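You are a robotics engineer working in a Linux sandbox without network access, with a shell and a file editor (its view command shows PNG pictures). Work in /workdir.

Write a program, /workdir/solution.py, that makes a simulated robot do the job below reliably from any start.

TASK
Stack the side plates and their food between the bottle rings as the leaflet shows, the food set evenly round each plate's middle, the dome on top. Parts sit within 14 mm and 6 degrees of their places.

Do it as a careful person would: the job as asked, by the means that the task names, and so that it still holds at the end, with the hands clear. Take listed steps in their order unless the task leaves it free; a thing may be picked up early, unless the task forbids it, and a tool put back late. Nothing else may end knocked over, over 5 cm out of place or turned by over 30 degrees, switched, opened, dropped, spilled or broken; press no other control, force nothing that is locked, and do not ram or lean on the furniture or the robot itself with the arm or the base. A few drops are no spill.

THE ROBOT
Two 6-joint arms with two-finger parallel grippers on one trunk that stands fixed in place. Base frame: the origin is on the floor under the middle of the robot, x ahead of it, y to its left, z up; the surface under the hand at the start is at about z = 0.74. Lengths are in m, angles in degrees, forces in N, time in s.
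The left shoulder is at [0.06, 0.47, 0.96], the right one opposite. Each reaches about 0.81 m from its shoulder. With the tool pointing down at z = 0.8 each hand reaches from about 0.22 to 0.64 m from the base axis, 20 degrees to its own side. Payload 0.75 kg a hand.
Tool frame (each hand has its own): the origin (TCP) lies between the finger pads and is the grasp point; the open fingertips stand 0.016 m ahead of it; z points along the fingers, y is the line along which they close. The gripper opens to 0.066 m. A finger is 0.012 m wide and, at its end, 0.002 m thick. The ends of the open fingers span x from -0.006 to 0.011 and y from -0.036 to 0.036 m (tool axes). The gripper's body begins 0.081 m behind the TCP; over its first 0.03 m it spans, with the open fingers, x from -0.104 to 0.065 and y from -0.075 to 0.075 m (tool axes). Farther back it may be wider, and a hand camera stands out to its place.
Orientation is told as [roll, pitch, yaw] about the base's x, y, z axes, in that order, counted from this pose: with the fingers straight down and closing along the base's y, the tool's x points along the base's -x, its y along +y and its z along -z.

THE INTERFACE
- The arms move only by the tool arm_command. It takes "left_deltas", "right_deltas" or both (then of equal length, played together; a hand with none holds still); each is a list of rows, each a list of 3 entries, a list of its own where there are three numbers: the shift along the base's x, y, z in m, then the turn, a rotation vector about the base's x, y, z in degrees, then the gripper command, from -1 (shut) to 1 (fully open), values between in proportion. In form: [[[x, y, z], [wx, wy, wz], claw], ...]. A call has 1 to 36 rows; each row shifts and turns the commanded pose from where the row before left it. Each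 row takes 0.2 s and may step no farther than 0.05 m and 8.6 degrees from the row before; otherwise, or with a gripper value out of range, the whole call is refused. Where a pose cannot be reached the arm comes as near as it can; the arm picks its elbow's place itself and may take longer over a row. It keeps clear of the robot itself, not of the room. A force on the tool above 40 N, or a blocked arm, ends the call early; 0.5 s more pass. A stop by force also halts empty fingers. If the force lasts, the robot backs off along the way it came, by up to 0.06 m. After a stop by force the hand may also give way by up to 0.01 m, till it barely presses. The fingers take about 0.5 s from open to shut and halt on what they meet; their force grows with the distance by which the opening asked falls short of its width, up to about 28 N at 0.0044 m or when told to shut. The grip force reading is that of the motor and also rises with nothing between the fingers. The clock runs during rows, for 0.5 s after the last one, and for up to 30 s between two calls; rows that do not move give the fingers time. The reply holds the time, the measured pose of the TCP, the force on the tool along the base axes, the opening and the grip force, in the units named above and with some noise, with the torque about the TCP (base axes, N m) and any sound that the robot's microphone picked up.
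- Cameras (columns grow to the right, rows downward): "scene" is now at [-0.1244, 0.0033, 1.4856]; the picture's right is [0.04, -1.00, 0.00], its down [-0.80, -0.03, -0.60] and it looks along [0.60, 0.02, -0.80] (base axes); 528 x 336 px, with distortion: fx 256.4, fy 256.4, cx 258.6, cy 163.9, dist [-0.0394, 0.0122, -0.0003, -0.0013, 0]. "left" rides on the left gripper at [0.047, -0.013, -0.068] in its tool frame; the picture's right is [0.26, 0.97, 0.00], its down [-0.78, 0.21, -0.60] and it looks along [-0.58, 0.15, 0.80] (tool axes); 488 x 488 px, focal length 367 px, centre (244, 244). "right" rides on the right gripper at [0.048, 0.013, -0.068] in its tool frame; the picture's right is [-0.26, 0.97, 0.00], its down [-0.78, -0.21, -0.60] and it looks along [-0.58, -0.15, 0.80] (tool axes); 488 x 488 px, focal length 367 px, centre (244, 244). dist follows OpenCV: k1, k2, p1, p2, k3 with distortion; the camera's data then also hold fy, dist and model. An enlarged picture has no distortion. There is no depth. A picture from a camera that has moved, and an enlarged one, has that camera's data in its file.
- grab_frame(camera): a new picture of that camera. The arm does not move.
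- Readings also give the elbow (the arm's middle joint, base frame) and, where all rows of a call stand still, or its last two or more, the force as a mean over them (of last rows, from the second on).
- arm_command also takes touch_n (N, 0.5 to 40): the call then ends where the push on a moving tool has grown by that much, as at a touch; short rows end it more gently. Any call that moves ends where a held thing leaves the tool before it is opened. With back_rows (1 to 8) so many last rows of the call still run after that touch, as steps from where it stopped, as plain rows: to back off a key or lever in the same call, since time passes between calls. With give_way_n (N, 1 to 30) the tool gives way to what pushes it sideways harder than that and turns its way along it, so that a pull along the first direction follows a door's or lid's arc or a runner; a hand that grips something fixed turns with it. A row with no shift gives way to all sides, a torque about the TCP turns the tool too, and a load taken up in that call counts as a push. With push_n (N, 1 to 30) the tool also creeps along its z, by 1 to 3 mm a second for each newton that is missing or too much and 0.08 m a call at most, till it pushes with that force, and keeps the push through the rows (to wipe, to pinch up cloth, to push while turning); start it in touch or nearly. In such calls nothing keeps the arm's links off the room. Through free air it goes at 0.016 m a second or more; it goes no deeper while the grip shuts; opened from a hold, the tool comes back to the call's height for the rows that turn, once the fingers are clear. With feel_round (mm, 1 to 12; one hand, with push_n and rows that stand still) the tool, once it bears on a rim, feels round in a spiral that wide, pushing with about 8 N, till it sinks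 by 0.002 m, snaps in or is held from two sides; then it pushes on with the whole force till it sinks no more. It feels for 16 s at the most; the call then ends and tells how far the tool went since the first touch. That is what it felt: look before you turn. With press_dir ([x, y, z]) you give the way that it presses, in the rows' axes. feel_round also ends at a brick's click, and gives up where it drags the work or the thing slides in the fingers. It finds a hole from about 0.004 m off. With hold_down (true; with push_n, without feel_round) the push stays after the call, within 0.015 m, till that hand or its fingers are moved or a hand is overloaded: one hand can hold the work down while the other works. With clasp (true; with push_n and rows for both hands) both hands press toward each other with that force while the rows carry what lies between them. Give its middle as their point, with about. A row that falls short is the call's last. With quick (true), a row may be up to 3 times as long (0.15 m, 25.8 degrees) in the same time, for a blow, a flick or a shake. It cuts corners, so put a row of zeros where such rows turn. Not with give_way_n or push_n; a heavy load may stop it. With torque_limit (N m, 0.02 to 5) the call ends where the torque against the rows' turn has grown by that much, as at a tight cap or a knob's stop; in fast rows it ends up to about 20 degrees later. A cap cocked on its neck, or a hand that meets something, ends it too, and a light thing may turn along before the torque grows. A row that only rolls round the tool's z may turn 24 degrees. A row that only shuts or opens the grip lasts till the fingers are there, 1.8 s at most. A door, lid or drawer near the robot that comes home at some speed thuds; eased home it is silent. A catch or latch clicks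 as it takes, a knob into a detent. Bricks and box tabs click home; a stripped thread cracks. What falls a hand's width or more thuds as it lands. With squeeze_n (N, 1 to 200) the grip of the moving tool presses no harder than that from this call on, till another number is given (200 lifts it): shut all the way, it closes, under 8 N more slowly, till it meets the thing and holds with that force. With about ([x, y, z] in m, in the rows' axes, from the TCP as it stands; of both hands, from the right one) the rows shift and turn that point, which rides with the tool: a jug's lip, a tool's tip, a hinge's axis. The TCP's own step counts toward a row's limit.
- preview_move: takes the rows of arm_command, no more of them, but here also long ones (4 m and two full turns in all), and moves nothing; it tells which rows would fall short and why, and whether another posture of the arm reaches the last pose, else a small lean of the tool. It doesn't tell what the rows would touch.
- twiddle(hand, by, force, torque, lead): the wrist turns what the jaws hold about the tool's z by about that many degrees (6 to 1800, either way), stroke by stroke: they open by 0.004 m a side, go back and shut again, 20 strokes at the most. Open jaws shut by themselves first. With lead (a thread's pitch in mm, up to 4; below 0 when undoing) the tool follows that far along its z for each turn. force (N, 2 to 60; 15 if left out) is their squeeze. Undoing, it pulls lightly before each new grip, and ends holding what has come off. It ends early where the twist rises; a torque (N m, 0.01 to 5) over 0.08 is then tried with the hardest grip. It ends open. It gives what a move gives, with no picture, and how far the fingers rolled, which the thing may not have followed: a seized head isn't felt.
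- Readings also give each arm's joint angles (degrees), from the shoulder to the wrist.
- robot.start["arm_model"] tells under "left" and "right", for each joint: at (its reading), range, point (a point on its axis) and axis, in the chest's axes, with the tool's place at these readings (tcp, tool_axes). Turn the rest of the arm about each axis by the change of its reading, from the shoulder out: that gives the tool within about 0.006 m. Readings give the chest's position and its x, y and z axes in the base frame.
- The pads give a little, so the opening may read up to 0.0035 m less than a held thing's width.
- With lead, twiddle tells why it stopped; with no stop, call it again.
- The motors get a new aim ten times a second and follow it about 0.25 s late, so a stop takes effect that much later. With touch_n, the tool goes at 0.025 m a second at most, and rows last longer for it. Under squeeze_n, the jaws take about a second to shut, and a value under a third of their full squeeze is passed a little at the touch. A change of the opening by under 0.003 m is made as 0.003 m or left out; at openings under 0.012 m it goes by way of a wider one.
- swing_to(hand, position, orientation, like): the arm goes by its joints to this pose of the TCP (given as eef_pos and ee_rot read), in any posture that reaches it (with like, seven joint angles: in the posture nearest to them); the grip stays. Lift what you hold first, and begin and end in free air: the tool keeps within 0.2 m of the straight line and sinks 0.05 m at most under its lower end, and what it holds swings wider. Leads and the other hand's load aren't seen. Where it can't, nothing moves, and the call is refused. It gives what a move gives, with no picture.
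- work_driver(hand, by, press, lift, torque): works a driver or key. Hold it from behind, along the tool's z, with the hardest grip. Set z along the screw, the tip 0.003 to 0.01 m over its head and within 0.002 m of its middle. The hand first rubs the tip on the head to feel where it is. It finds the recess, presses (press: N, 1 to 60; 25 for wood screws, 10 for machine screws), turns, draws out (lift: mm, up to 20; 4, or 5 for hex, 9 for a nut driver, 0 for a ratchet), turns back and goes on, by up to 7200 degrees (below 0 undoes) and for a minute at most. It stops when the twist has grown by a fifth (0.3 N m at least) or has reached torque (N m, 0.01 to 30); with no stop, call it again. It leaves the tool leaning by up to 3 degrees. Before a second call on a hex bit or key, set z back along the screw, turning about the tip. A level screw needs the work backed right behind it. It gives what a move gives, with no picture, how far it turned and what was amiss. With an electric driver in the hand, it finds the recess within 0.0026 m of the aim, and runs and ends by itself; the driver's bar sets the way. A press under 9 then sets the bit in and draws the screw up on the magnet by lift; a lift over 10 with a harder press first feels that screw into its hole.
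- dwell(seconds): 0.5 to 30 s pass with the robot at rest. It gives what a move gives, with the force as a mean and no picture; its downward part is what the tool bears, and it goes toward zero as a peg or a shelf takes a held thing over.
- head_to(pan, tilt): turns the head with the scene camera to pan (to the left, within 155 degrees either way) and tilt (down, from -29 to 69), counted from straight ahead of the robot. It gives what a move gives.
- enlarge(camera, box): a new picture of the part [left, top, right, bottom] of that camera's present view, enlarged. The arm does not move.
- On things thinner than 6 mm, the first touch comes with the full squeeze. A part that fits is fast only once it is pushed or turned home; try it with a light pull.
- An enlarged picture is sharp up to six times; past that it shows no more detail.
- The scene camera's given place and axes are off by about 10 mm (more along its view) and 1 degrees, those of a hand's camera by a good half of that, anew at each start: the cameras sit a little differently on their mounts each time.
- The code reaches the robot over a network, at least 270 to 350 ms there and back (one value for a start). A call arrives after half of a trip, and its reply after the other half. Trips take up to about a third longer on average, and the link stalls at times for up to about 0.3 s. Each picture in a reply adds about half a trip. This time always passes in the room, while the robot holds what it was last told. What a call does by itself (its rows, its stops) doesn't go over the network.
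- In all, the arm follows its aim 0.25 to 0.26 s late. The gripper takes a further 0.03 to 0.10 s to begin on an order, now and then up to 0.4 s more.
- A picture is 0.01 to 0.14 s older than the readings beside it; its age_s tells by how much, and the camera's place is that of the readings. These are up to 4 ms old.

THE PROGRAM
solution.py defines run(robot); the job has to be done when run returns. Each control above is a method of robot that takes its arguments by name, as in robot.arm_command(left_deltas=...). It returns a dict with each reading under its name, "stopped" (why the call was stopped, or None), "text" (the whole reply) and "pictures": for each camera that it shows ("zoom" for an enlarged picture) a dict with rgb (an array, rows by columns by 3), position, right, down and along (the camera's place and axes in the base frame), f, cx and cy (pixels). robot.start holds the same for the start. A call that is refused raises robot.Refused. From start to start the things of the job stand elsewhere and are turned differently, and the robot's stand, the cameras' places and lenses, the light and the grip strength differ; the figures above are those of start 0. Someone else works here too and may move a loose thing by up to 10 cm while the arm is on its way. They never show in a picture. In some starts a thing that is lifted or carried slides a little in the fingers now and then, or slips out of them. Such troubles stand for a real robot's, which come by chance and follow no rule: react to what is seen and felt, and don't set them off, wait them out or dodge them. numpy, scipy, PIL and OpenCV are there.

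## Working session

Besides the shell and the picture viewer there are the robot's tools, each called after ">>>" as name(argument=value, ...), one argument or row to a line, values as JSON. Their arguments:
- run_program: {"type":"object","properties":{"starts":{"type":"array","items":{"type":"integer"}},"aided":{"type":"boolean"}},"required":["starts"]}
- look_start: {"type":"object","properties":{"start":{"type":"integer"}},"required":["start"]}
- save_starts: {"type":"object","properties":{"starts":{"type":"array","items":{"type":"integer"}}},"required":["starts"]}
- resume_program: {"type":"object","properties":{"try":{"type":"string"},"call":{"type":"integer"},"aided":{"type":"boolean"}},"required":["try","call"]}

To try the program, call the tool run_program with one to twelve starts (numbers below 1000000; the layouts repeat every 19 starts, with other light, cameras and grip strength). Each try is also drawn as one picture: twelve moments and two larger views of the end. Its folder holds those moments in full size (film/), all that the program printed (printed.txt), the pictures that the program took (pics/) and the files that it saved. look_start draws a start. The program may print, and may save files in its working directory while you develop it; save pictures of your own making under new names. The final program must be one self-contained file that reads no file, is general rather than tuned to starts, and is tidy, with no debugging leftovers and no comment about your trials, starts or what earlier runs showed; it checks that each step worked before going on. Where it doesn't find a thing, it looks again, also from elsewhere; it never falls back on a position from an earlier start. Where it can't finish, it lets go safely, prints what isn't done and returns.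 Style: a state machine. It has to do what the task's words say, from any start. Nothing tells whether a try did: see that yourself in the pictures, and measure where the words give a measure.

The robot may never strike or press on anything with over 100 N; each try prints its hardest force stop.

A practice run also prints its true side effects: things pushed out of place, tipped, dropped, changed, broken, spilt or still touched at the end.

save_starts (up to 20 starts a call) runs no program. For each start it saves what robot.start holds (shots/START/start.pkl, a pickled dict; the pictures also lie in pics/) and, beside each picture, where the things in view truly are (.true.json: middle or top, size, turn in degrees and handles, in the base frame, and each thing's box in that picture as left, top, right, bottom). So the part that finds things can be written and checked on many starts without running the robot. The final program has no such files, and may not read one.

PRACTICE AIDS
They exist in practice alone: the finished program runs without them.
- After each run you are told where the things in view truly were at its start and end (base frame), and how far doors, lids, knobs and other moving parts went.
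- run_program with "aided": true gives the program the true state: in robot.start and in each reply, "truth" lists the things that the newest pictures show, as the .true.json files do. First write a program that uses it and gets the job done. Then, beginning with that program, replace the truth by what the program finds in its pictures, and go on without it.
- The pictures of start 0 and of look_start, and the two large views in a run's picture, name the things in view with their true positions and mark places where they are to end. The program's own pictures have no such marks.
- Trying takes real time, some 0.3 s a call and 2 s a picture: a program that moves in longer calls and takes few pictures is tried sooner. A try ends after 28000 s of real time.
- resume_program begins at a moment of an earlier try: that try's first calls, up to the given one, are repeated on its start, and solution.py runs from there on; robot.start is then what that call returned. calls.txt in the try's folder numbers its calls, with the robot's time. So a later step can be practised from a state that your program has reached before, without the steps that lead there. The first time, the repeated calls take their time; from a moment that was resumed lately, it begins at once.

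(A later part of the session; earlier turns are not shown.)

```bash
cd /workdir && cat src/p5*
```

```text
# ---------------------------------------------------------------- finding things

CELL = 2 * MM
MAP_CORNER = np.array([0.0, -1.1])
MAP_SHAPE = (560, 1100)
FLOOR, WALL = 0.0, 2.0
SURE = {**dict.fromkeys(PLATES + [RING, DOME], 0.55),
        APPLE: 0.58, BROWNIE: 0.66, PEPPER: 0.6, BOARD: 0.45}
LEVEL = np.r_[0.03, 0.03, 0.3 * MM, 0.1 * DEG, 0.1 * DEG, 20 * DEG]
NUDGED = np.r_[3 * MM, 3 * MM, 0.5 * MM, 0.1 * DEG, 0.1 * DEG, 3 * DEG]
LOOSE = np.r_[0.03, 0.03, 4 * MM, 15 * DEG, 15 * DEG, 20 * DEG]
VIEW_SLACK = np.r_[[0.5 * MM] * 3, [0.07 * DEG] * 3]
ROUGH_SLACK = np.r_[[2 * MM] * 3, [0.3 * DEG] * 3]


def cell_centres():
    return (np.dstack(np.indices(MAP_SHAPE)) + 0.5) * CELL + MAP_CORNER


class Ground:
    """A map of how high the table and whatever stands on it reach."""

    def __init__(self, heights):
        self.grown = {0: heights}

    @staticmethod
    def cells(points):
        """The index of each point's cell in the flattened map."""
        row, column = (((points[..., axis] - MAP_CORNER[axis]) / CELL).astype(np.int32)
                       .clip(0, MAP_SHAPE[axis] - 1) for axis in (0, 1))
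        return row * MAP_SHAPE[1] + column

    def bearing(self, things):
        heights = self.grown[0].copy()
        for thing in things:
            skin = thing.skin()
            np.maximum.at(heights.reshape(-1), self.cells(skin), skin[:, 2])
        return Ground(cv2.morphologyEx(heights, cv2.MORPH_CLOSE, np.ones((2, 2), np.uint8)))

    def height(self, points, margin=0):
        """The greatest height within `margin` of each point."""
        cells = round(margin / CELL)
        if cells not in self.grown:
            disc = cv2.getStructuringElement(cv2.MORPH_ELLIPSE, (2 * cells + 1,) * 2)
            self.grown[cells] = cv2.dilate(self.grown[0], disc)
        return self.grown[cells].take(self.cells(points))

    def blanketed(self):
        """The ground with room left for any of the things to stand anywhere."""
        return Ground(np.maximum(self.grown[0], np.float32(TABLE_Z + 2 * DOME.rest)))

    def gap(self, points, margin):
        return (points[..., 2] - self.height(points, margin)).min(-1, initial=np.inf)

    def landings(self, shape, axes, places):
        """The places, at the heights where a thing with these axes meets the ground there."""
        skin = shape.skin[::len(shape.skin) // (40 if shape in FOOD else 150)] @ axes.T
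        under = self.height(places[:, None] + skin * [0.85, 0.85, 0], 0 if shape in FOOD else CELL)
        return np.c_[places[:, :2], (under - skin[:, 2]).max(1)]

    def supports(self, shape, frame):
        """The heights on which a level thing might lie here, the likeliest first."""
        under = self.height(apply(frame, shape.skin[::7]))
        heights = []
        shares = [50, 20, 80] if shape in FOOD else [99, 50]
        for z in np.percentile(under, shares, method='nearest'):
            if FLOOR < z < WALL and all(abs(z - other) > 3 * MM for other in heights):
                heights.append(z)
        return heights or [TABLE_Z]


def top_view(pictures, head, cell=1.25 * MM):
    """Joins pictures of the scene camera into one that looks straight down from its place."""
    position = np.asarray(pictures[0]['position'])
    near, far, side = 0.14, 1.1, 1.05
    size = round((far - near) / cell), round(2 * side / cell)
    view = View({'rgb': np.zeros(size + (3,), np.uint8), 'f': (position[2] - TABLE_Z) / cell,
                 'cx': (side - position[1]) / cell, 'cy': (far - position[0]) / cell,
                 'position': position, 'right': -Y, 'down': -X, 'along': -Z}, head)
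    corners = square_grid(0.3, 0.3)[[0, 2, 6, 8]] + [0.5, 0, TABLE_Z]
    view.clear[:] = 0
    for picture in pictures:
        part = View(picture, head)
        warp = cv2.getPerspectiveTransform(*(np.float32(each.project(corners)) for each in (part, view)))
        seen = cv2.warpPerspective(np.pad(part.clear[2:-2, 2:-2], 2), warp, size[::-1]) > 0
        view.rgb[seen] = cv2.warpPerspective(part.rgb, warp, size[::-1])[seen]
        view.clear[seen] = 1
    view.rgb[view.clear == 0] = np.median(view.rgb[view.clear > 0], axis=0)
    return view


def table_colour(view, cue):
    """The value of a cue on the bare table, taken from the region in front of the robot."""
    points = square_grid(0.2, 0.01, X, 3 * Y) + [0.52, 0, TABLE_Z]
    pixels = view.project(points[view.sees(points)])
    return np.median(sample(view.cue(cue), pixels) if len(pixels) > 50 else view.cue(cue))


def map_table(view, things=None):
    """The fixed ground: the table's top, with whatever lies round it counted as a wall.

    Given the things that are known, any other large one on the table is a wall too.
    """
    warmth = cv2.GaussianBlur(view.cue('warm'), (0, 0), 2)
    wood, grey = table_colour(view, 'warm'), np.percentile(warmth[view.clear > 0], 15)
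    bare = ((warmth > grey + 0.4 * (wood - grey)) & (view.clear > 0)).astype(np.uint8)
    for thing in things or []:
        view.cover(bare, thing.skin(5), 1, 10)
    places = np.dstack([cell_centres(), np.full(MAP_SHAPE, TABLE_Z)])
    bare = cv2.morphologyEx(sample(bare, view.project(places), 0), cv2.MORPH_OPEN, np.ones((9, 9)))
    _, labels, stats, _ = cv2.connectedComponentsWithStats(bare)
    bare = (labels == 1 + stats[1:, cv2.CC_STAT_AREA].argmax()).astype(np.uint8)
    top = cv2.fillConvexPoly(np.zeros_like(bare), cv2.convexHull(cv2.findNonZero(bare)), 1)
    front = np.flatnonzero(top.mean(1) > 0.5 * top.mean(1).max())[0] + 25
    heights = np.where(top, TABLE_Z, WALL).astype(np.float32)
    heights[:front][(top[:front] == 0) & (top[front:front + 100].max(0) > 0)] = FLOOR
    if things:
        heights[cv2.morphologyEx(top & ~bare, cv2.MORPH_OPEN, np.ones((35, 35))) > 0] = WALL
    return Ground(heights)


def turns_of(shape, step):
    if not shape.symmetry:
        return [0.0]
    period = 2 * np.pi / shape.symmetry
    return np.linspace(0, period, round(period / step), endpoint=False)


def attitudes(shape):
    """The axes with which a thing may lie: food on any side, the rest level or leaning."""
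    if shape in FOOD:
        return [rotation(yaw * Z) @ rotation(topple)
                for topple in (0 * X, *shape.topples) for yaw in turns_of(shape, 12 * DEG)]
    leans = [rotation(way * Z) @ X * angle * DEG
             for angle in (9, 21) for way in np.arange(8) * np.pi / 4]
    return [rotation(lean) @ rotation(yaw * Z)
            for lean in [0 * X] + leans for yaw in turns_of(shape, 9 * DEG)]


def topple_of(shape, frame):
    """The turn from upright to the way of lying that this pose is nearest to."""
    return max((0 * X, *shape.topples), key=lambda topple: frame[2, :3] @ rotation(topple)[2])


def lying_flat(shape, frame):
    """The nearest axes with which the thing lies flat."""
    up = frame[:3, :3] @ rotation(topple_of(shape, frame))[2]
    return rotation(unit(np.cross(up, Z)) * np.arccos(np.clip(up[2], -1, 1))) @ frame[:3, :3]


def is_toppled(thing):
    return topple_of(thing.shape, thing.pose).any()


def laid(shape, place, axes, support):
    """The pose at this place in which a thing with these axes reaches down to `support`."""
    return pose([place[0], place[1], support - (shape.skin @ axes[2]).min()], axes)


def level_pose(shape, place, yaw, support):
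    return laid(shape, place, rotation(yaw * Z), support)


def warm_share(views, thing):
    """How much of a piece shows in a warm colour, as all the food does."""
    points, warm = apply(thing.pose, 0.6 * thing.shape.skin[::40]), [[True]]
    for view in views:
        colours = view.rgb[view.cells(points[view.sees(points)])[0]].astype(float)
        warm.append(CUES['warm'][0](*colours.T) > 8)
    return np.concatenate(warm).mean()


def judge(views, thing):
    thing.score, thing.visible = agreement(views, thing)
    if thing.shape in FOOD:
        thing.score *= min(1, warm_share(views, thing) / 0.7)


def fitted(shape, frame, views, spread, widest=5 * MM, pivot=None):
    thing = Thing(shape, frame, pivot)
    adjust([(view, thing) for view in views], {thing: spread}, widest)
    thing.place(thing.pose)
    judge(views, thing)
    return thing


def reconciled(views, thing):
    """The views, each with its camera set a little aside so as to agree with the thing."""
    views = [copy.copy(view) for view in views]
    adjust([(view, thing) for view in views], dict.fromkeys(views, ROUGH_SLACK), 3 * MM)
    return views


def likelier_twin(fit, before):
    """Of the poses that look alike, the one that is more upright and less turned from before."""
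    twins = [fit.pose] if fit.shape.twin is None else [fit.pose, fit.pose @ fit.shape.twin]
    return max(twins, key=lambda frame: frame[2, 2] + np.sign(frame[:3, 0] @ before[:3, 0]) / 4)


def enough_shows(shape, share):
    return share > (0.5 if shape in FOOD else 0.25)


def is_sure(thing):
    return thing.score > SURE[thing.shape] and enough_shows(thing.shape, thing.visible)


def distance(thing, other):
    return np.linalg.norm(thing.centre - other.centre)


def displacement(thing, other):
    """How far apart the rims of two fits of a thing lie."""
    twist = twist_between(thing.pose, other.pose)
    spin = np.linalg.norm(twist[3:] * [1, 1, thing.shape.symmetry > 0])
    return np.hypot(np.linalg.norm(twist[:3]), spin * thing.shape.radius)


def best_rest(shape, frame, views, ground):
    """The best fit near this pose that rests on the ground: flat, unless plainly askew."""
    def weighed(start, spread):
        thing = fitted(shape, start, views, spread)
        skin = apply(thing.pose, shape.skin[::3] * [0.88, 0.88, 1])
        overhang = skin[:, 2].min() - ground.height(thing.centre, 2 * MM) > 4 * MM
        thing.merit = (thing.score * min(1, 0.5 + thing.visible) - 0.05 * is_toppled(thing)
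                       - 0.03 * np.clip(abs(ground.gap(skin, 0)) / MM - 2.5, 0, 10)
                       - (0.07 if spread is LOOSE else 0.15 * (overhang and shape in FOOD)))
        return thing

    fits = [weighed(laid(shape, frame[:3, 3], lying_flat(shape, frame), z), LEVEL)
            for z in ground.supports(shape, frame)]
    starts = [max(fits, key=lambda thing: thing.merit).pose, frame]
    for axis in (X, -X, Y, -Y) * (shape in FOOD):
        start = nudged(starts[0], np.r_[0 * X, rotation(heading(frame) * Z) @ axis * 20 * DEG])
        gap = ground.gap(apply(start, shape.skin[::3]), 0)
        starts.append(shifted(start, -Z * np.clip(gap, -0.015, 0.015)))
    return max(fits + [weighed(start, LOOSE) for start in starts], key=lambda thing: thing.merit)


def is_apart(places, things):
    gaps = [np.linalg.norm(places - thing.centre, axis=-1) - 1.7 * thing.shape.rest
            for thing in things]
    return np.min(gaps + [np.ones(places.shape[:-1])], 0) > 0


def locate(shape, centre, views, ground, reach, known):
    """The best fit within `reach` of a point, however the thing lies, but not on a known one."""
    tile, step = (0.025, 2.5 * MM) if shape in FOOD else (0.05, 5 * MM)
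    middles = square_grid(reach, 2 * tile) + centre
    guesses = []
    for middle, axes in itertools.product(middles, attitudes(shape)):
        places = ground.landings(shape, axes, square_grid(tile, step) + middle)
        start = pose(np.r_[middle[:2], places[:, 2].min().clip(TABLE_Z, 1)], axes)
        scores = is_apart(places, known) * sum(
            sweep(view, [(shape, start)], places - start[:3, 3], 1.3 * step) for view in views)
        guesses.append((scores.max(), pose(places[scores.argmax()], axes)))
    guesses.sort(key=lambda guess: -guess[0])
    fits = [fitted(shape, start, views, LOOSE, 2 * step) for _, start in guesses[:6 * len(views)]]
    fits.sort(key=lambda thing: -thing.score * is_apart(thing.centre, known))
    rests = [best_rest(shape, start, views, ground)
             for start in [guesses[0][1]] + [thing.pose for thing in fits[:len(views)]]]
    return best_apart(rests, known)


def best_apart(fits, known):
    """The best of these fits; one that coincides with a known thing counts for nothing."""
    for fit in fits:
        if not is_apart(fit.centre, known):
            fit.score = fit.merit = 0.0
    return max(fits, key=lambda fit: fit.merit)


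def screened(view, things, subject):
    """The view as these things screen the subject. Food does not show through clear walls."""
    skins = [thing.skin()[(thing.shape.skin[:, 2] > thing.shape.opaque) | (subject.shape in FOOD)]
             for thing in things]
    return view.behind(np.vstack(skins + [np.zeros((0, 3))]), view.zoom_at(subject.centre))


def plate_likeness(view, frame):
    """How much a plate looks like each kind, by the colours on the outer part of its floor."""
    floor = np.vstack([circle(radius, -0.004) for radius in (0.066, 0.072, 0.078)])
    pixels = view.project(apply(frame, floor))
    red, green, blue = sample(view.rgb, pixels).T + 1.0
    dim, middle, bright = np.percentile(green, [15, 50, 85])
    coolness = np.median((blue - red) / (blue + red))
    return {NAVY: 0, BLUE: min(coolness / 0.17, middle / 75) - 1,
            PATTERNED: np.log(bright / (1.8 * dim + 10))}


def name_plates(view, plates, kinds):
    """Gives each plate the one of these kinds that suits it best."""
    likeness = [plate_likeness(view, plate.pose) for plate in plates]
    best = max(itertools.permutations(kinds, len(plates)),
               key=lambda order: sum(each[kind] for each, kind in zip(likeness, order)))
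    for plate, kind in zip(plates, best):
        plate.shape = kind
    return plates


def find_outlines(view, shape, ground, known, count):
    """The likeliest `count` plates, rings, domes or boards on the table that are not yet known."""
    places = square_grid(0.9, 6 * MM) + 0.5 * X
    under = ground.height(places)
    places = places[(FLOOR < under) & (under < WALL) & view.sees(places + TABLE_Z * Z)]
    for thing in known:
        places = places[np.linalg.norm(places[:, :2] - thing.centre[:2], axis=1) > 0.05]
    if not len(places):
        return []
    yaws = turns_of(shape, 0.6 * DEG / shape.radius)
    scores = np.array([sweep(view, [(shape, level_pose(shape, 0 * X, yaw, TABLE_Z))], places, 7 * MM)
                       for yaw in yaws])
    found = []
    for _ in range(count + 3):
        which, where = np.unravel_index(scores.argmax(), scores.shape)
        start = level_pose(shape, places[where], yaws[which], TABLE_Z)
        found.append(best_rest(shape, start, [view], ground))
        scores[:, np.linalg.norm(places - places[where], axis=1) < 0.06] = -1
    return likeliest(found, count)


def likeliest(things, count):
    things = [thing for thing in things if thing.merit > 0.6 * SURE[thing.shape]]
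    return sorted(things, key=lambda thing: -thing.merit)[:count]


def food_likeness(view, shape):
    """A map of how much the colours about each pixel look like this food."""
    yellow, red, brown = (cv2.GaussianBlur(view.cue(cue), (0, 0), 1) - table_colour(view, cue)
                          for cue in ('yellow', 'red', 'brown'))
    likeness = {APPLE: 2 * yellow * (red < 12), PEPPER: red - 15,
                BROWNIE: np.minimum(brown, 40) * (red > -5) * (red < 18)}[shape]
    return np.maximum(likeness, 0).astype(np.float32)


def find_food(view, shape, ground, known, count):
    """The likeliest `count` pieces of a food that are not yet known."""
    likeness, found = food_likeness(view, shape) * view.clear, []
    zoom = view.focal / (view.camera[2, 3] - TABLE_Z)
    for _ in range(count + 8):
        pieces = known + [thing for thing in found if is_sure(thing)]
        for thing in pieces:
            view.cover(likeness, thing.skin(5), 0, 2)
        _, peak, _, pixel = cv2.minMaxLoc(cv2.GaussianBlur(likeness, (0, 0), 7 * MM * zoom))
        if peak < 7 or len(pieces) == len(known) + count:
            break
        cv2.circle(likeness, pixel, int(0.022 * zoom), 0, -1)
        ray = np.vstack([view.on_level(np.array([pixel]), z)
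                         for z in TABLE_Z + np.arange(0.2, 0.013, -2 * MM)])
        under = ground.height(ray)
        place = ray[np.argmax(np.r_[((ray[:, 2] < under + 0.016) & (under < WALL))[:-1], True])]
        if FLOOR < ground.height(place) < WALL:
            views = [screened(view, pieces, Thing(shape, pose(place)))]
            found.append(locate(shape, place, views, ground, 0, known + found))
    return likeliest(found, count)


STOCK = {**dict.fromkeys(PLATES, 1), RING: 2, DOME: 1, BOARD: 1, APPLE: 3, BROWNIE: 2, PEPPER: 2}


def reach_toward(thing, point):
    """How near the thing comes to a point, as seen from above."""
    return np.linalg.norm(thing.skin(3)[:, :2] - point[:2], axis=1).min()


def bears(plate, thing):
    return (plate.shape in PLATES and thing.skin(3)[:, 2].min() > plate.centre[2] - 8 * MM
            and np.linalg.norm((plate.centre - thing.centre)[:2]) < plate.shape.radius)


class Scene:
    """What is believed to stand where. `mirages` were found once, but not there from near."""

    def __init__(self):
        self.table = None
        self.things = []
        self.mirages = []

    def of(self, shape):
        return [thing for thing in self.things if thing.shape is shape]

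    def missing(self, shape):
        return STOCK[shape] - len(self.of(shape))

    def lacking(self):
        return [shape for shape in STOCK if shape is not BOARD and self.missing(shape)]

    def besides(self, *things):
        return [other for other in self.things if other not in things]

    def doubtful(self):
        return [thing for thing in self.things if thing.doubtful]

    def ground(self, *without):
        return self.table.bearing(self.besides(*without))

    def under(self, thing):
        return self.table.bearing([other for other in self.besides(thing) if other.shape is BOARD
                                   or other.centre[2] < thing.centre[2] - 4 * MM])

    def views_of(self, thing, views):
        return [screened(view, self.besides(thing), thing) for view in views]

    def shows(self, thing, views):
        """The share of the thing's outline that the best of these views would show."""
        return agreement(self.views_of(thing, views), thing)[1]

    def measure(self, thing, views, reach=None):
        """Fits a thing anew in close views: where it is believed to be, else within `reach`."""
        views, ground = self.views_of(thing, views), self.under(thing)
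        alike = [other for other in self.besides(thing) if not other.doubtful
                 and (other.shape is thing.shape or {other.shape, thing.shape} <= {*PLATES})]
        fits = [best_rest(thing.shape, thing.pose, views, ground)]
        if reach and best_apart(fits, alike).merit < 0.8:
            fits.append(locate(thing.shape, thing.centre, views, ground, reach, alike))
        fit = best_apart(fits, alike)
        if fit.score > 0.4:
            judge(reconciled(views, fit), fit)
        thing.score, thing.seen_close, thing.doubtful = fit.score, is_sure(fit), not is_sure(fit)
        if is_sure(fit):
            thing.usual_misfit *= displacement(thing, fit) < 5 * MM
            thing.place(likelier_twin(fit, thing.pose))
        return is_sure(fit)

    def check(self, view, *without):
        """Casts doubt on each thing that no longer shows where it is believed to be."""
        for thing in self.besides(*without, *self.of(BOARD)):
            fit = fitted(thing.shape, thing.pose, self.views_of(thing, [view]), NUDGED, 4 * MM)
            misfit = max(displacement(thing, fit) / (6 * MM),
                         (1 - fit.score) / (1 - 0.8 * SURE[thing.shape]))
            if enough_shows(thing.shape, fit.visible) and misfit > max(1, thing.usual_misfit + 0.3):
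                thing.doubtful, thing.usual_misfit = True, misfit

    def discover(self, view):
        """Searches a view for all that is missing, and gives what it has found."""
        count = len(self.things)
        kinds = [shape for shape in PLATES if self.missing(shape)]
        if kinds:
            plates = find_outlines(view, NAVY, self.ground(), self.things + self.mirages, len(kinds))
            self.things += name_plates(view, plates, kinds)
        for shape in [RING, DOME, BOARD] + FOOD:
            if self.missing(shape):
                find = find_food if shape in FOOD else find_outlines
                known = [thing for thing in self.things + self.mirages
                         if shape not in FOOD or thing.shape in FOOD]
                view.cache.clear()
                self.things += find(view, shape, self.ground(), known, self.missing(shape))
        view.cache.clear()
        self.things = [thing for thing in self.things if thing.shape is not BOARD or is_sure(thing)]
        return self.things[count:]
```

```bash
cd /workdir && cat src/p6* src/p7*
```

```text
# ---------------------------------------------------------------- moving and looking

class Mishap(Exception):
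    """A step did not go as planned; the message says how."""


ROWS_PER_CALL = 36
BRISK, STEADY, SLOW = 0.028, 0.018, 0.008
PLAY_REVERSAL = 0.3 * DEG
BEARING_FORCE = 7.0
HAND_SKIN = np.vstack([loft([block[0] * [1, 0.02, 1]] + block, 10 * MM) for block in GRIPPER_BODY])
FINGER_SKIN = np.vstack([loft(FINGERTIP, 3 * MM), loft(FINGER_ROOT, 7 * MM)])


def tool_skin(opening):
    return np.vstack([HAND_SKIN] + both_fingers(FINGER_SKIN, opening))


def raised(tools, height):
    tools = tools.copy()
    tools[..., 2, 3] += height
    return tools


def backed(tool, length):
    return tool @ pose(-length * Z)


def within_limits(joints):
    return ((joints > JOINT_LOW - 3 * DEG) & (joints < JOINT_HIGH + 3 * DEG)).all(-1)


def line(start, end):
    twist = twist_between(start, end)
    return np.array([nudged(start, share * twist) for share in np.linspace(0, 1, 9)])


def in_reach(arm, tools):
    """The tool poses, drawn toward the shoulder as far as the arm needs to reach them."""
    wrist = tools[:, :3, 3] - WRIST_TO_TCP * tools[:, :3, 2] - arm.shoulder
    most = np.sqrt(np.maximum(0.599 ** 2 - wrist[:, 2] ** 2, 0.01))
    excess = np.maximum(np.linalg.norm(wrist[:, :2], axis=1) - most, 0)
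    tools = tools.copy()
    tools[:, :2, 3] -= unit(wrist[:, :2]) * excess[:, None]
    return tools


def swing(arm, goal, bulge):
    """Tool poses from here to the goal, round the shoulder, tipping the tool no more than needed."""
    start, share = arm.tool, np.linspace(0, 1, 41)
    change = arm.joints_for(goal) - arm.joints
    spin = change[0] - change[5]
    whole = goal[:3, :3] @ start[:3, :3].T
    spin += wrapped(np.arctan2(whole[1, 0] - whole[0, 1], whole[0, 0] + whole[1, 1]) - spin)
    tip = Rotation.from_matrix(rotation(-spin * Z) @ whole).as_rotvec()
    wrists = np.array([backed(tool, WRIST_TO_TCP)[:3, 3] - arm.shoulder for tool in (start, goal)])
    radius, bearing, height = (np.interp(share, [0, 1], ends) for ends in (
        np.hypot(wrists[:, 0], wrists[:, 1]), np.arctan2(wrists[:, 1], wrists[:, 0]), wrists[:, 2]))
    radius += bulge * np.sin(np.pi * share)
    wrists = arm.shoulder + np.c_[radius * np.cos(bearing), radius * np.sin(bearing), height]
    return np.array([backed(pose(wrist, rotation(s * spin * Z) @ rotation(s * tip) @ start[:3, :3]),
                            -WRIST_TO_TCP) for wrist, s in zip(wrists, share)])


def arch(arm, level, ground, skin, margin):
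    """The poses lifted as far as these points of the tool's frame need, and a price for it.

    The first poses may be too near to a wall, as long as they come no nearer.
    """
    run = np.r_[0, np.cumsum(np.linalg.norm(np.diff(level[:, :3, 3], axis=0), axis=1) + 2 * MM)]
    tools, lift = in_reach(arm, level), np.zeros(len(level))
    for _ in range(3):
        points = apply(tools, skin)
        heights = ground.height(points, margin)
        walled = (heights == WALL).sum(1)
        leaving = np.logical_and.accumulate((walled > 0) & (walled < 1.1 * walled[0] + 3))
        heights[(heights == WALL) & leaving[:, None]] = TABLE_Z
        need = lift + max(margin, 15 * MM) - (points[..., 2] - heights).min(1)
        lift = np.maximum(lift, (need - 0.8 * np.abs(run[:, None] - run)).max(1))
        tools = in_reach(arm, raised(level, np.minimum(lift, 0.3)))
    brink = ground.height(tools[:, :3, 3] - 0.04 * X) == FLOOR
    price = lift.mean() + 0.02 * leaving.sum() + 0.1 * brink.mean()
    return tools, price if lift.max() < 0.3 else np.inf


def route(arm, goal, ground, skin, margins=(24 * MM, 12 * MM, 4 * MM)):
    """A low path to the goal on which these points of the tool's frame clear the ground."""
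    if not within_limits(arm.joints_for(goal)):
        return None
    ways = [(0.2 * abs(bulge), swing(arm, goal, bulge)) for bulge in (0, -0.06, 0.06, -0.13)]
    by_joints = np.linspace(arm.joints, arm.joints_for(goal), 41)
    ways.append((0.3, np.array([arm.tool_at(joints) for joints in by_joints])))
    for margin in margins:
        options = []
        for surcharge, way in ways:
            tools, price = arch(arm, way, ground, skin, margin)
            path = np.vstack([line(arm.tool, tools[0]), tools, line(tools[-1], goal)])
            joints = arm.joints_for(path)
            if (np.isfinite(price) and within_limits(joints[9:]).all()
                    and np.abs(np.diff(joints, axis=0)).max() < 30 * DEG):
                options.append((price + surcharge, path))
        if options:
            return min(options, key=lambda option: option[0])[1]
    return None


class Body:
    """The robot's controls, in terms of true poses."""

    def __init__(self, robot):
        self.robot = robot
        self.head = Head()
        self.arms = [Arm('left', 1), Arm('right', -1)]
        self.overview = None
        self.calibrated = False
        self.read(robot.start)
        for arm in self.arms:
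            arm.aim = arm.reading(arm.joints)
            arm.mount = inverse(arm.aim) @ camera_pose(robot.start['pictures'][arm.name])

    def read(self, reply):
        for arm in self.arms:
            axes = Rotation.from_euler('xyz', reply[arm.name + '_ee_rot'], degrees=True)
            rounded = np.delete(reply[arm.name + '_joint angles'], 2) * DEG
            arm.joints = rounded * [-arm.side, 1, 1, -arm.side, 1, -arm.side]
            arm.refine(pose(reply[arm.name + '_eef_pos'], axes.as_matrix() @ DOWN))
            arm.opening = reply[arm.name + '_width']
            arm.upward_force = reply[arm.name + '_ft_force'][2]
        return reply

    def send(self, arm, aims, **options):
        """Commands these poses row by row, and then a row of rest."""
        rows = []
        for aim in aims:
            twist = twist_between(arm.aim, aim)
            count = 1 + int(max(np.linalg.norm(twist[:3]) / 0.045, np.linalg.norm(twist[3:]) / (8 * DEG)))
            rows += [[(twist[:3] / count).tolist(), (twist[3:] / count / DEG).tolist(), arm.claw]] * count
            arm.aim = aim
        rows.append([[0, 0, 0], [0, 0, 0], arm.claw])
        for part in np.array_split(np.arange(len(rows)), -(-len(rows) // ROWS_PER_CALL)):
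            deltas = {arm.name + '_deltas': [rows[index] for index in part]}
            reply = self.read(self.robot.arm_command(**deltas, **options))
            if reply['stopped']:
                arm.aim, arm.play, arm.in_step = arm.reading(arm.joints), np.zeros(6), False
                raise Mishap(reply['stopped'])

    def take_step(self, arm):
        """Sets the commanded pose outright: the rows only tell how it changes. For free air."""
        joints = arm.joints * [-arm.side, 1, 1, -arm.side, 1, -arm.side]
        arm.aim, arm.play, arm.sag = arm.reading(arm.joints), np.zeros(6), np.zeros(6)
        angles = Rotation.from_matrix(arm.aim[:3, :3] @ DOWN).as_euler('xyz', degrees=True)
        self.read(self.robot.swing_to(hand=arm.name, position=arm.aim[:3, 3].tolist(),
                                      orientation=angles.tolist(),
                                      like=np.insert(joints / DEG, 2, 0).tolist()))
        arm.in_step = True

    def follow(self, arm, tools, pace, free=True):
        """Moves through true tool poses, making up for the joints' play and sag.

        `pace` is the longest step of a row. The sag is learnt anew from moves that end `free`.
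        """
        path = np.vstack([arm.joints, arm.joints_for(tools)[1:]])
        if not np.isfinite(path).all():
            raise Mishap(f'a pose is out of the {arm.name} hand\'s reach')
        steps = np.maximum(np.linalg.norm(np.diff(tools[:, :3, 3], axis=0), axis=1) / pace,
                           np.abs(np.diff(path, axis=0)).max(1) / (4 * pace))
        run = np.r_[0, np.cumsum(steps + 1e-6)]
        share = np.linspace(0, 1, int(1.5 * run[-1]) + 2)
        path = np.column_stack([np.interp(share ** 2 * (3 - 2 * share) * run[-1], run, joint)
                                for joint in path.T])
        commands = []
        for before, joints in zip(path[:-1], path[1:]):
            arm.play = np.clip(arm.play + 2 * (joints - before) / PLAY_REVERSAL, -1, 1)
            commands.append(joints + arm.sag + arm.play * JOINT_PLAY)
        self.send(arm, [arm.reading(joints) for joints in commands])
        if free:
            arm.sag = np.clip(arm.sag + path[-1] - arm.joints, -4 * DEG, 4 * DEG)

    def slide(self, arm, goal, pace=SLOW, free=True):
        self.follow(arm, line(arm.tool, goal), pace, free)

    def travel(self, arm, goal, ground, load=np.zeros((0, 3)), pace=BRISK, **options):
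        """Goes to a pose over the ground; `load` holds the points of a thing in the tool's frame."""
        path = route(arm, goal, ground, np.vstack([tool_skin(arm.opening), load]), **options)
        if path is None:
            raise Mishap(f'the {arm.name} hand has no clear path')
        self.follow(arm, path, pace)

    def tour(self, arm, tools, ground, **options):
        """The hand camera's views from those of these poses to which a wide path leads."""
        for tool in tools:
            path = route(arm, tool, ground, tool_skin(arm.opening), (0.06, 0.035))
            if path is not None:
                self.follow(arm, path, BRISK)
                yield self.hand_view(arm, **options)

    def settle(self, arm, goal, tolerance):
        """Closes in on a pose in free air."""
        for attempt in range(5):
            if deviation(arm.tool, goal) > tolerance * (1 + attempt / 5):
                self.slide(arm, goal)

    def descend(self, arm, goal):
        """Goes down to a pose among things, and eases off from one that it comes to bear on."""
        sag, pressed = arm.sag, 0.0
        for attempt in range(5):
            self.slide(arm, goal)
            short = arm.tool[2, 3] - goal[2, 3]
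            pressed += short
            if pressed > 7 * MM or (attempt and arm.upward_force > BEARING_FORCE):
                arm.sag = sag
                self.slide(arm, raised(arm.tool, MM), free=False)
                if short > 7 * MM:
                    raise Mishap(f'something is in the way of the {arm.name} hand')
                return
            if deviation(arm.tool, goal) < 1.2 * MM * (1 + attempt / 4):
                return

    def grip(self, arm, opening, **options):
        arm.claw = float(np.clip(2 * opening / FULL_OPENING - 1, -1, 1))
        self.send(arm, [arm.aim], **options)

    def hide_arms(self, view, margin):
        for arm in self.arms:
            for block in arm.blocks()[4:8] if arm is view.rig else arm.blocks():
                view.cover(view.clear, block, 0, margin)
        return view

    def hand_view(self, arm, margin=3):
        picture = self.robot.grab_frame(camera=arm.name)['pictures'][arm.name]
        arm.refine(camera_pose(picture) @ inverse(arm.mount))
        return self.hide_arms(View(picture, arm, arm.joints), margin)

    def enlarged(self, box):
        reply = self.robot.enlarge(camera='scene', box=[int(edge) for edge in box])
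        return reply['pictures']['zoom']

    def face_table(self, pan, tilt_down):
        """Turns the head, and takes a picture of all that it sees."""
        self.robot.head_to(pan=pan, tilt=tilt_down)
        rows, columns = self.robot.start['pictures']['scene']['rgb'].shape[:2]
        self.overview = self.enlarged([0, 0, columns, rows])

    def scene_picture(self, points):
        """An enlarged picture of the scene camera round these points."""
        whole = View(self.overview, self.head)
        size = np.array(whole.clear.shape[::-1])
        pixels = whole.project(points)
        low, high = pixels.min(0).clip(0, size), pixels.max(0).clip(0, size)
        half = min(0.5, max(1 / 12, ((high - low + 16) / size).max() / 2)) * size
        middle = np.clip((low + high) / 2, half, size - half)
        return self.enlarged(np.r_[middle - half, middle + half])

    def scene_view(self, points):
        return self.hide_arms(View(self.scene_picture(points), self.head), 3)


# ---------------------------------------------------------------- calibration

LANDMARKS = PLATES + [RING, DOME]
DRAW = np.random.default_rng(0)


def looking_at(arm, point, distance_off, axes):
    """The tool pose with these axes at which the hand's camera looks at the point."""
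    return pose(point - axes @ (arm.mount @ [0, 0, distance_off, 1])[:3], axes)


def lookouts(arm, points, ground, count):
    """Safe tool poses, at assorted turns and leans, that each look down at one of these points."""
    tools = np.array([
        looking_at(arm, points[DRAW.integers(len(points))], DRAW.uniform(0.24, 0.4),
                   rotation(np.r_[DRAW.uniform(-30, 30, 2), 0] * DEG)
                   @ rotation(DRAW.uniform(-np.pi, np.pi) * Z) @ DOWN) for _ in range(count)])
    joints = arm.joints_for(tools)
    room = np.minimum(joints - JOINT_LOW, JOINT_HIGH - joints).min(1)
    tools = tools[(room > 10 * DEG) & (tools[:, 0, 3] > 0.25) & (tools[:, 1, 3] * arm.side > -0.1)
                  & ((tools @ arm.mount)[:, 2, 2] < -0.6)]
    return tools[ground.gap(apply(tools, tool_skin(FULL_OPENING)[::3]), 0.07) > 0.06]


def vantages(arm, point, ground, count):
    """Tool poses that look at a point: from above first, then from sides as unlike as can be."""
    tools = lookouts(arm, [point], ground, 600)
    ways = (tools @ arm.mount)[:, :3, 2]
    chosen = list(ways[:, 2].argsort()[:1])
    while len(chosen) < min(count, len(tools)):
        chosen.append((ways @ ways[chosen].T).max(1).argmin())
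    return tools[chosen]


def telling_poses(arm, tools, count):
    """Of these poses, those that together tell most about the arm, in an order of short moves."""
    joints = arm.joints_for(tools)
    gains = []
    for angles in joints:
        slope = arm.slope(angles, arm.mount)
        camera = (arm.tool_at(angles) @ arm.mount)[:3, 3]
        slope = np.linalg.solve(twist_about(camera), slope) / VIEW_SLACK[:, None]
        gains.append(slope.T @ slope)
    known, chosen = np.diag(Arm.SPREAD ** -2.0), []
    for _ in range(min(count, len(tools))):
        worth = np.linalg.slogdet(known + np.array(gains))[1]
        worth[chosen] = -np.inf
        chosen.append(worth.argmax())
        known = known + gains[chosen[-1]]
    return tools[sorted(chosen, key=lambda index: joints[index, 5] - joints[index, 0])]


def align(view, things, reach):
    """Finds a hand camera's pose from the things in its picture; gives those that fit there."""
    near = [thing for thing in things if view.sees(thing.skin(20)).mean() > 0.15]
    if not near:
        return []
    axes = view.camera[:3, :3].T
    shifts = square_grid(reach, 2.5 * MM, axes[0], axes[1])
    guesses = []
    for roll, ahead in itertools.product(span(6 * DEG, 2 * DEG), (-0.015, 0, 0.015)):
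        view.offset = np.r_[ahead * axes[2], roll * axes[2]]
        view.refresh()
        scores = sweep(view, [(thing.shape, thing.pose) for thing in near], shifts, 5 * MM)
        guesses.append((scores.max(), view.offset - np.r_[shifts[scores.argmax()], 0, 0, 0]))
    view.offset = max(guesses, key=lambda guess: guess[0])[1]
    view.refresh()
    adjust([(view, thing) for thing in near], {view: np.r_[[0.03] * 3, [0.1] * 3]}, 6 * MM)
    scores = {thing: agreement([view], thing)[0] for thing in near}
    return [thing for thing in near if scores[thing] > 0.45 and max(scores.values()) > 0.65]


def calibrate_arm(body, arm, landmarks, ground):
    """Looks at the large things from many sides; gives the (view, thing) pairs that fit."""
    tools = lookouts(arm, [thing.centre for thing in landmarks], ground, 3000)
    pairs, views = [], []
    for view in body.tour(arm, telling_poses(arm, tools, 11), ground, margin=12):
        seen = align(view, landmarks, 0.09 if len(views) < 4 else 0.05)
        if seen:
            views.append(view)
            pairs += [(view, thing) for thing in seen]
            adjust(pairs, {arm: Arm.SPREAD, **dict.fromkeys(views, 2 * ROUGH_SLACK)}, 3 * MM)
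        view.cache.clear()
    return pairs


def sight_fingers(arm, views):
    """A (view, thing) pair in the tool's frame, in which only the open fingers stay dark."""
    view, fingers = copy.copy(views[0]), Thing(FINGERS, np.eye(4))
    view.rgb = np.percentile([other.rgb for other in views], 75, axis=0).astype(np.uint8)
    view.clear = np.ones_like(view.clear)
    view.told, view.joints, view.offset, view.cache = arm.mount, None, np.zeros(6), {}
    view.refresh()
    adjust([(view, fingers)], {view: np.r_[[6 * MM] * 3, [0.2 * DEG] * 3]}, 8 * MM)
    return view, fingers


def adjust_all(body, pairs, leniency):
    """Fits both arms, the scene camera and the things at once, to the pictures that agree."""
    free = {body.head: Head.SPREAD, **dict.fromkeys(body.arms, Arm.SPREAD),
            **{thing: LEVEL for _, thing in pairs}}

    def refit(slack, widest):
        """Gives how far the worst view lies from where its arm's model puts it, and that view."""
        views = [view for view, _ in pairs if view.rig is not body.head]
        adjust(pairs, {**free, **dict.fromkeys(views, slack)}, widest)
        return max(((np.linalg.norm(view.offset / ROUGH_SLACK), view) for view in views),
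                   key=lambda entry: entry[0])

    while True:
        sights = {arm: list(dict.fromkeys(view for view, _ in pairs if view.rig is arm))
                  for arm in body.arms}
        if min(map(len, sights.values())) < 7:
            raise Mishap('too few pictures of a hand fit the things on the table')
        misfit, worst = refit(ROUGH_SLACK, 4 * MM)
        if misfit < 2.2 * leniency:
            break
        pairs = [(view, thing) for view, thing in pairs if view is not worst]
    fingers = [sight_fingers(arm, views) for arm, views in sights.items()]
    pairs = pairs + fingers
    refit(ROUGH_SLACK, 4 * MM)
    if (refit(VIEW_SLACK, 2 * MM)[0] > 1.3 * leniency
            or min(agreement([view], thing)[0] for view, thing in fingers) * leniency < 0.7):
        raise Mishap('the cameras do not agree')
```

```bash
cd /workdir && cat src/p8*
```

```text
# ---------------------------------------------------------------- planning grasps

PAD = np.array([2.6, 0, 7.7]) * MM
LEANS = (0, 12, -12, 23, -23, 33, -33)
PICK_SPARES = {16 * MM: 0.0, 10 * MM: 1.0, 6 * MM: 3.0}
RELEASE_SPARES = {12 * MM: 0.0, 8 * MM: 0.3, 5 * MM: 1.0}
HOVER = 0.05
RELAY_COST = 2.5
PLATE_WALL = 3.8 * MM
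DROOP = 2.7 * DEG / MM
SEATED = np.r_[0.4 * MM, 0.3 * MM, 0.3 * MM, 0.2 * DEG, 0.5 * DEG, 0.4 * DEG]
PINCHED = np.r_[1 * MM, 0.3 * MM, 1.5 * MM, 1.5 * DEG, 1.5 * DEG, 0.6 * DEG]
SLIDING = np.r_[2 * MM, 0.3 * MM, 2 * MM, 0.2 * DEG, 4 * DEG, 0.6 * DEG]


def holds_for(grips, leans=LEANS):
    """The tool's pose, the width and the cost for each of these grips at each lean.

    A grip is (fingertips' middle in mm, yaw of the closing line from y, roll, width in mm, cost).
    """
    holds = []
    for (tips, yaw, roll, width, cost), lean in itertools.product(grips, np.array(leans) * DEG):
        upright = pose(np.array(tips) * MM, rotation(yaw * DEG * Z) @ DOWN) @ turn(roll * DEG * X)
        pad = backed(upright, 8 * MM * np.cos(lean) + 6 * MM * abs(np.sin(lean))) @ turn(lean * Y)
        holds += [(pad @ turn(flip * Z) @ pose(-PAD), width * MM, cost + (lean / (30 * DEG)) ** 2)
                  for flip in (0, np.pi)]
    return holds


@dataclass
class Handling:
    """How a kind of thing is held, and by what `turns` and `rolls` its pose may differ."""
    holds: list
    squeeze: float
    pace: float
    turns: int
    rolls: tuple = (0,)

    def __post_init__(self):
        self.tools, self.widths, self.costs = map(np.array, zip(*self.holds))
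        alike = list(itertools.product(np.arange(self.turns) * 2 * np.pi / self.turns,
                                       np.array(self.rolls) * DEG))
        self.alike = np.array([turn(yaw * Z) @ turn(roll * X) for yaw, roll in alike])
        self.alike_costs = np.array([(roll / (30 * DEG)) ** 2 for _, roll in alike])


HANDLING = {
    **dict.fromkeys(PLATES, Handling(
        holds_for([((0, 87.2, -4.2), 0, 25, 3.8, 0), ((0, 88.5, -1.5), 0, 25, 3.8, 3)], (0,)),
        200, STEADY, 36)),
    RING: Handling(holds_for([((0, 64.3, 6), 0, 0, 2, 0)]), 200, BRISK, 4),
    DOME: Handling(holds_for([((0, 0, 37), yaw, 0, 41, 0) for yaw in range(0, 90, 15)]),
                   14, STEADY, 4),
    APPLE: Handling(holds_for([((0, -0.5, -10), 0, 6, 28, 0), ((0, 0, -6), 0, 10, 27, 2.5),
                               ((0, -5, -11), 90, 0, 56, 4)]), 6, BRISK, 1),
    BROWNIE: Handling(holds_for([((0, 0, z), yaw, 0, width, cost)
                                 for yaw, width in ((90, 45), (0, 34))
                                 for z, cost in ((-6, 0), (0, 1))]), 3.5, BRISK, 2),
    PEPPER: Handling(holds_for([((6, 0, -6.5), 0, 0, 27, 0), ((6, 0, -2.5), 0, 0, 27, 1.5)]),
                     6, BRISK, 1, rolls=(0, 15, -15, 30, -30)),
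}


def tipping_axis(thing):
    """The level axis about which a piece has toppled, or along which it lies."""
    topple = topple_of(thing.shape, thing.pose)
    return unit(thing.pose[:3, :3] @ (topple if topple.any() else X) * [1, 1, 0])


def pinches(thing):
    """Level holds on a piece as it lies, wherever its sides stand opposite each other."""
    skin = (thing.skin(2) - thing.centre) / MM
    floor = skin[:, 2].min() + 2
    axis, grips = tipping_axis(thing), []
    for yaw in np.arctan2(axis[1], axis[0]) / DEG + np.arange(0, 180, 15):
        local = skin[skin[:, 2] > floor] @ rotation(yaw * DEG * Z)
        width = np.ptp(local[:, 1])
        near = local[local[:, 1] < local[:, 1].min() + 1.2, None]
        far = local[local[:, 1] > local[:, 1].max() - 1.2]
        skew = np.linalg.norm((near - far)[..., ::2], axis=-1)
        middle = rotation(yaw * DEG * Z) @ ((near + far) / 2)[skew < skew.min() + 2].mean(0)
        if width < 59 and skew.min() < 0.3 * width:
            for depth in (11, 6):
                tips = np.r_[middle[:2], max(middle[2] - depth, floor)]
                shallow = 0.3 * (11 - middle[2] + tips[2])
                grips.append((tips, yaw, 0, width, 5 + (6 * skew.min() / width) ** 2 + shallow))
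    level = inverse(thing.pose) @ pose(thing.centre)
    return [(level @ hold, width, cost)
            for hold, width, cost in holds_for(grips, (0, 20, -20, 36, -36, 48, -48))]


def is_askew(thing):
    return thing.shape in FOOD and tilt(thing.pose) > 10 * DEG


def handling_of(thing):
    handling = HANDLING[thing.shape]
    return replace(handling, holds=handling.holds + pinches(thing)) if is_askew(thing) else handling


@dataclass
class Transfer:
    """One thing's way from where it lies to a goal, in one hand."""
    cost: float
    arm: Arm
    thing: Thing
    start: np.ndarray
    hold: np.ndarray
    width: float
    opening: float
    goal: np.ndarray
    droop: float = 0.0
    rescues: int = 0

    def is_held(self):
        return 0.6 * self.width - 0.3 * MM < self.arm.opening < self.width + 7 * MM

    def allow_for_droop(self):
        """A plate that sags in the grip pries the fingers open."""
        droop = DROOP * max(self.arm.opening - PLATE_WALL, 0)
        spin = (self.droop - droop) * np.sign(inverse(self.hold)[1, 3]) * X
        self.hold, self.droop = self.hold @ pose(PAD) @ turn(spin) @ pose(-PAD), droop

    def load(self):
        """Points of the held thing in the tool's frame."""
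        return apply(inverse(self.hold), self.thing.shape.skin[::3])


def fit_in_hand(shape, tool, hold, squash, views):
    """The pose of a held thing: near that of its hold, unless it has plainly slid in the fingers.

    `squash` is the share of its width that the thing keeps in the grip.
    """
    pad, gripped = tool @ pose(PAD), pose(-PAD) @ inverse(hold)
    squeezed = inverse(gripped) @ np.diag([1, squash, 1, 1]) @ gripped
    if shape in PLATES:
        return fitted(shape, pad @ gripped, views, PINCHED, 7 * MM, pad).pose
    best = fitted(shape, pad @ gripped @ squeezed, views, SEATED, 4 * MM, pad)
    bar = max(best.score + 0.15, 0.65)
    for along, down, swing in itertools.product((0, -0.008, 0.008), (0, 0.008), (0, -15, 15)):
        if bar < 0.9:
            start = pad @ pose(along * X + down * Z) @ turn(swing * DEG * Y) @ gripped @ squeezed
            fit = fitted(shape, start, views, SLIDING, 5 * MM, pad)
            if fit.score > bar and fit.visible > 0.3:
                best, bar = fit, fit.score
    return best.pose @ inverse(squeezed)


def strain(arm, tools):
    """How awkward each tool pose, and the way off it, is for the arm; infinite out of reach."""
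    cost = (np.arccos(np.clip(-tools[:, 2, 2], -1, 1)) / (30 * DEG)) ** 2
    for poses in (tools, raised(tools, 0.04), backed(tools, HOVER)):
        joints = arm.joints_for(poses)
        room = np.minimum(joints - JOINT_LOW, JOINT_HIGH - joints)
        cost += np.where(room > 0, np.exp(-np.abs(room) / (8 * DEG)), np.inf).sum(1)
    for failed in arm.failed_grasps:
        cost += 2 * (np.abs((tools - failed) * [0.1, 0.1, 0.1, 1]).max((1, 2)) < 0.012)
    return cost


def crowding(tools, openings, ground):
    """How closely the hand is hemmed in at each pose and opening; infinite where it collides."""
    hand = apply(tools, np.vstack([HAND_SKIN, HAND_SKIN[::3] - HOVER * Z]))
    outward = tools[:, None, :3, 1] * openings[:, None, None] / 2
    fingers = np.hstack([apply(tools, FINGER_SKIN * [1, side, 1]) + side * outward
                         for side in (1, -1)])
    cost, near = np.zeros(len(tools)), np.arange(len(tools))
    for margin, price in ((8 * MM, 0.4), (4 * MM, 1.0), (2 * MM, 3.0), (0, np.inf)):
        near = near[(ground.gap(fingers[near], margin) < 0)
                    | (ground.gap(hand[near], 12 * MM + 3 * margin) < 5 * MM)]
        cost[near] += price
    return cost


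def rate_holds(arm, handling, frame, ground, spares, so_far):
    """For each hold on a thing at this pose: its least cost, the thing's pose and the opening.

    The cost includes what the hold has cost `so_far`.
    """
    frames, count = frame @ handling.alike, len(handling.holds)
    tools = (frames[:, None] @ handling.tools).reshape(-1, 4, 4)
    cost = strain(arm, tools) + np.add.outer(handling.alike_costs, so_far).ravel()
    cost += 0.1 * np.nan_to_num(np.abs(arm.joints_for(tools) - arm.joints).max(1))
    openings = np.add.outer(list(spares), np.tile(handling.widths, len(frames)))
    openings = np.minimum(openings, FULL_OPENING)
    cost = np.add.outer(list(spares.values()), cost)
    for row, opening in zip(cost, openings):
        reached = np.isfinite(row)
        row[reached] += crowding(tools[reached], opening[reached], ground)
    cost, openings = cost.reshape(-1, count), openings.reshape(-1, count)
    best, each = cost.argmin(0), np.arange(count)
    return cost[best, each], frames[best % len(frames)], openings[best, each]


class Pickup:
    """The ways in which one arm can take a thing from where it lies."""

    def __init__(self, arm, thing, ground):
        self.arm, self.thing, self.ground = arm, thing, ground
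        self.handling = handling_of(thing)
        self.costs, self.starts, self.openings = rate_holds(
            arm, self.handling, thing.pose, ground, PICK_SPARES, self.handling.costs)

    def rate(self, frame, spares, so_far):
        return rate_holds(self.arm, self.handling, frame, self.ground, spares, so_far)[0]

    def spots(self, keep_clear, axes, *others):
        shoulders = [pickup.arm.shoulder for pickup in (self, *others)]
        return free_spots(self.thing.shape, self.ground, keep_clear, shoulders, axes)

    def transfer(self, goal):
        """The best of them for taking it straight to the goal."""
        costs = self.rate(goal, RELEASE_SPARES, self.costs)
        best = costs.argmin()
        return Transfer(costs[best], self.arm, self.thing, self.starts[best],
                        self.handling.tools[best], self.handling.widths[best],
                        self.openings[best], goal)


def room_on_table(ground):
    """For each cell of the map, how far the bare table reaches round it."""
    bare = (np.abs(ground.grown[0] - TABLE_Z) < MM).astype(np.uint8)
    near_edge = cv2.dilate((ground.grown[0] == FLOOR).astype(np.uint8), np.ones((35, 35), np.uint8))
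    return cv2.distanceTransform(bare & (1 - near_edge), cv2.DIST_L2, 5) * CELL


def free_spots(shape, ground, keep_clear, shoulders, axes=np.eye(3)):
    """Poses on the bare table, well away from the points to keep clear, near these shoulders."""
    places = cell_centres()[::4, ::4]
    room = room_on_table(ground)[::4, ::4] - shape.radius
    for point in keep_clear:
        room = np.minimum(room, np.linalg.norm(places - point[:2], axis=-1) - 0.13 - shape.radius)
    cost = 0.7 * np.maximum(0.035 - room, 0) + np.max(
        [np.abs(np.linalg.norm(places - shoulder[:2], axis=-1) - 0.45) for shoulder in shoulders], 0)
    cost[room < 8 * MM] = np.inf
    spots = []
    while len(spots) < 6 and np.isfinite(cost.min()):
        spots.append(places[np.unravel_index(cost.argmin(), cost.shape)])
        cost[np.linalg.norm(places - spots[-1], axis=-1) < 0.04] = np.inf
    yaws = np.arange(8) * np.pi / 4 if shape in FOOD else turns_of(shape, 30 * DEG)
    return [laid(shape, spot, rotation(yaw * Z) @ axes, TABLE_Z) for spot in spots for yaw in yaws]


def cheapest(plans):
    return min((plan for plan in plans if plan and np.isfinite(plan.cost)),
               key=lambda plan: plan.cost, default=None)


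def plan_aside(pickups, keep_clear, axes):
    """The best transfer to a free spot on the table, with these axes at any yaw."""
    return cheapest(pickup.transfer(spot) for pickup in pickups if np.isfinite(pickup.costs.min())
                    for spot in pickup.spots(keep_clear, axes))


def plan_toward(goals, keep_clear, axes):
    """The best first transfer toward a goal: straight, or by way of a free spot on the table.

    `goals` lists the poses that will do for each pickup; `axes` are those at the free spot.
    """
    plans = [pickup.transfer(goal) for pickup in goals for goal in goals[pickup]]
    for second in filter(goals.get, goals):
        ends = np.min([second.rate(goal, RELEASE_SPARES, second.handling.costs + RELAY_COST)
                       for goal in goals[second]], 0)
        for first in goals:
            if first.costs.min() + ends.min() < min(plan.cost for plan in plans):
                for spot in first.spots(keep_clear, axes, second):
                    plans.append(first.transfer(spot))
                    plans[-1].cost = second.rate(spot, PICK_SPARES, plans[-1].cost + ends).min()
    return cheapest(plans)


def tipped_up(thing):
    """The axes of a toppled piece when it is tipped back so far that it will drop flat."""
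    axis, axes = tipping_axis(thing), thing.pose[:3, :3]
    topple = np.arctan2(np.cross(Z, axes[:, 2]) @ axis, axes[2, 2]) % (2 * np.pi)
    rest = 0.3 * np.linalg.norm(topple_of(thing.shape, thing.pose))
    return rotation((rest - topple) * axis) @ axes


def plan_move(arms, thing, goal, ground, keep_clear):
    """The best first transfer of a thing toward its goal; without one it is only set aside."""
    pickups = [Pickup(arm, thing, ground) for arm in arms]
    level, as_it_lies = np.eye(3), thing.pose[:3, :3]
    if is_toppled(thing):
        goals = {pickup: pickup.spots(keep_clear, tipped_up(thing)) for pickup in pickups}
        plan = plan_toward(goals, keep_clear, as_it_lies)
    elif goal is None:
        plan = plan_aside(pickups, keep_clear, level)
    else:
        plan = plan_toward(dict.fromkeys(pickups, [goal]), keep_clear, level)
    if plan is None and is_askew(thing):
        return plan_aside(pickups, keep_clear, as_it_lies)
    return plan


def choose_site(arms, things, table):
    """Where to build: well within one arm's reach, with room all round, and near the food."""
    places = cell_centres()[::4, ::4]
    others = [thing for thing in things if thing.shape is not NAVY]
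    food = np.array([thing.centre[:2] for thing in things if thing.shape in FOOD])
    room = room_on_table(table.bearing(others))[::4, ::4] - NAVY.radius
    wall = cv2.distanceTransform((table.grown[0] < WALL).astype(np.uint8), cv2.DIST_L2, 5)[::4, ::4] * CELL
    to_food = np.linalg.norm(places[..., None, :] - food, axis=-1)
    reach = np.min([np.linalg.norm(places - arm.shoulder[:2], axis=-1) for arm in arms], 0)
    cost = (to_food.mean(-1) + (np.maximum(0.06 - room, 0) / 0.04) ** 2
            + (np.maximum(0.19 - wall, 0) / 0.05) ** 2
            + (np.maximum(0.23 - to_food.min(-1), 0) / 0.05) ** 2
            + (np.maximum(np.abs(reach - 0.44) - 0.04, 0) / 0.05) ** 2)
    cost[(room < 8 * MM) | (reach > 0.56)] = np.inf
    if not np.isfinite(cost.min()):
        return next(thing.centre[:2] for thing in things if thing.shape is NAVY)
    return places[np.unravel_index(cost.argmin(), cost.shape)]
```

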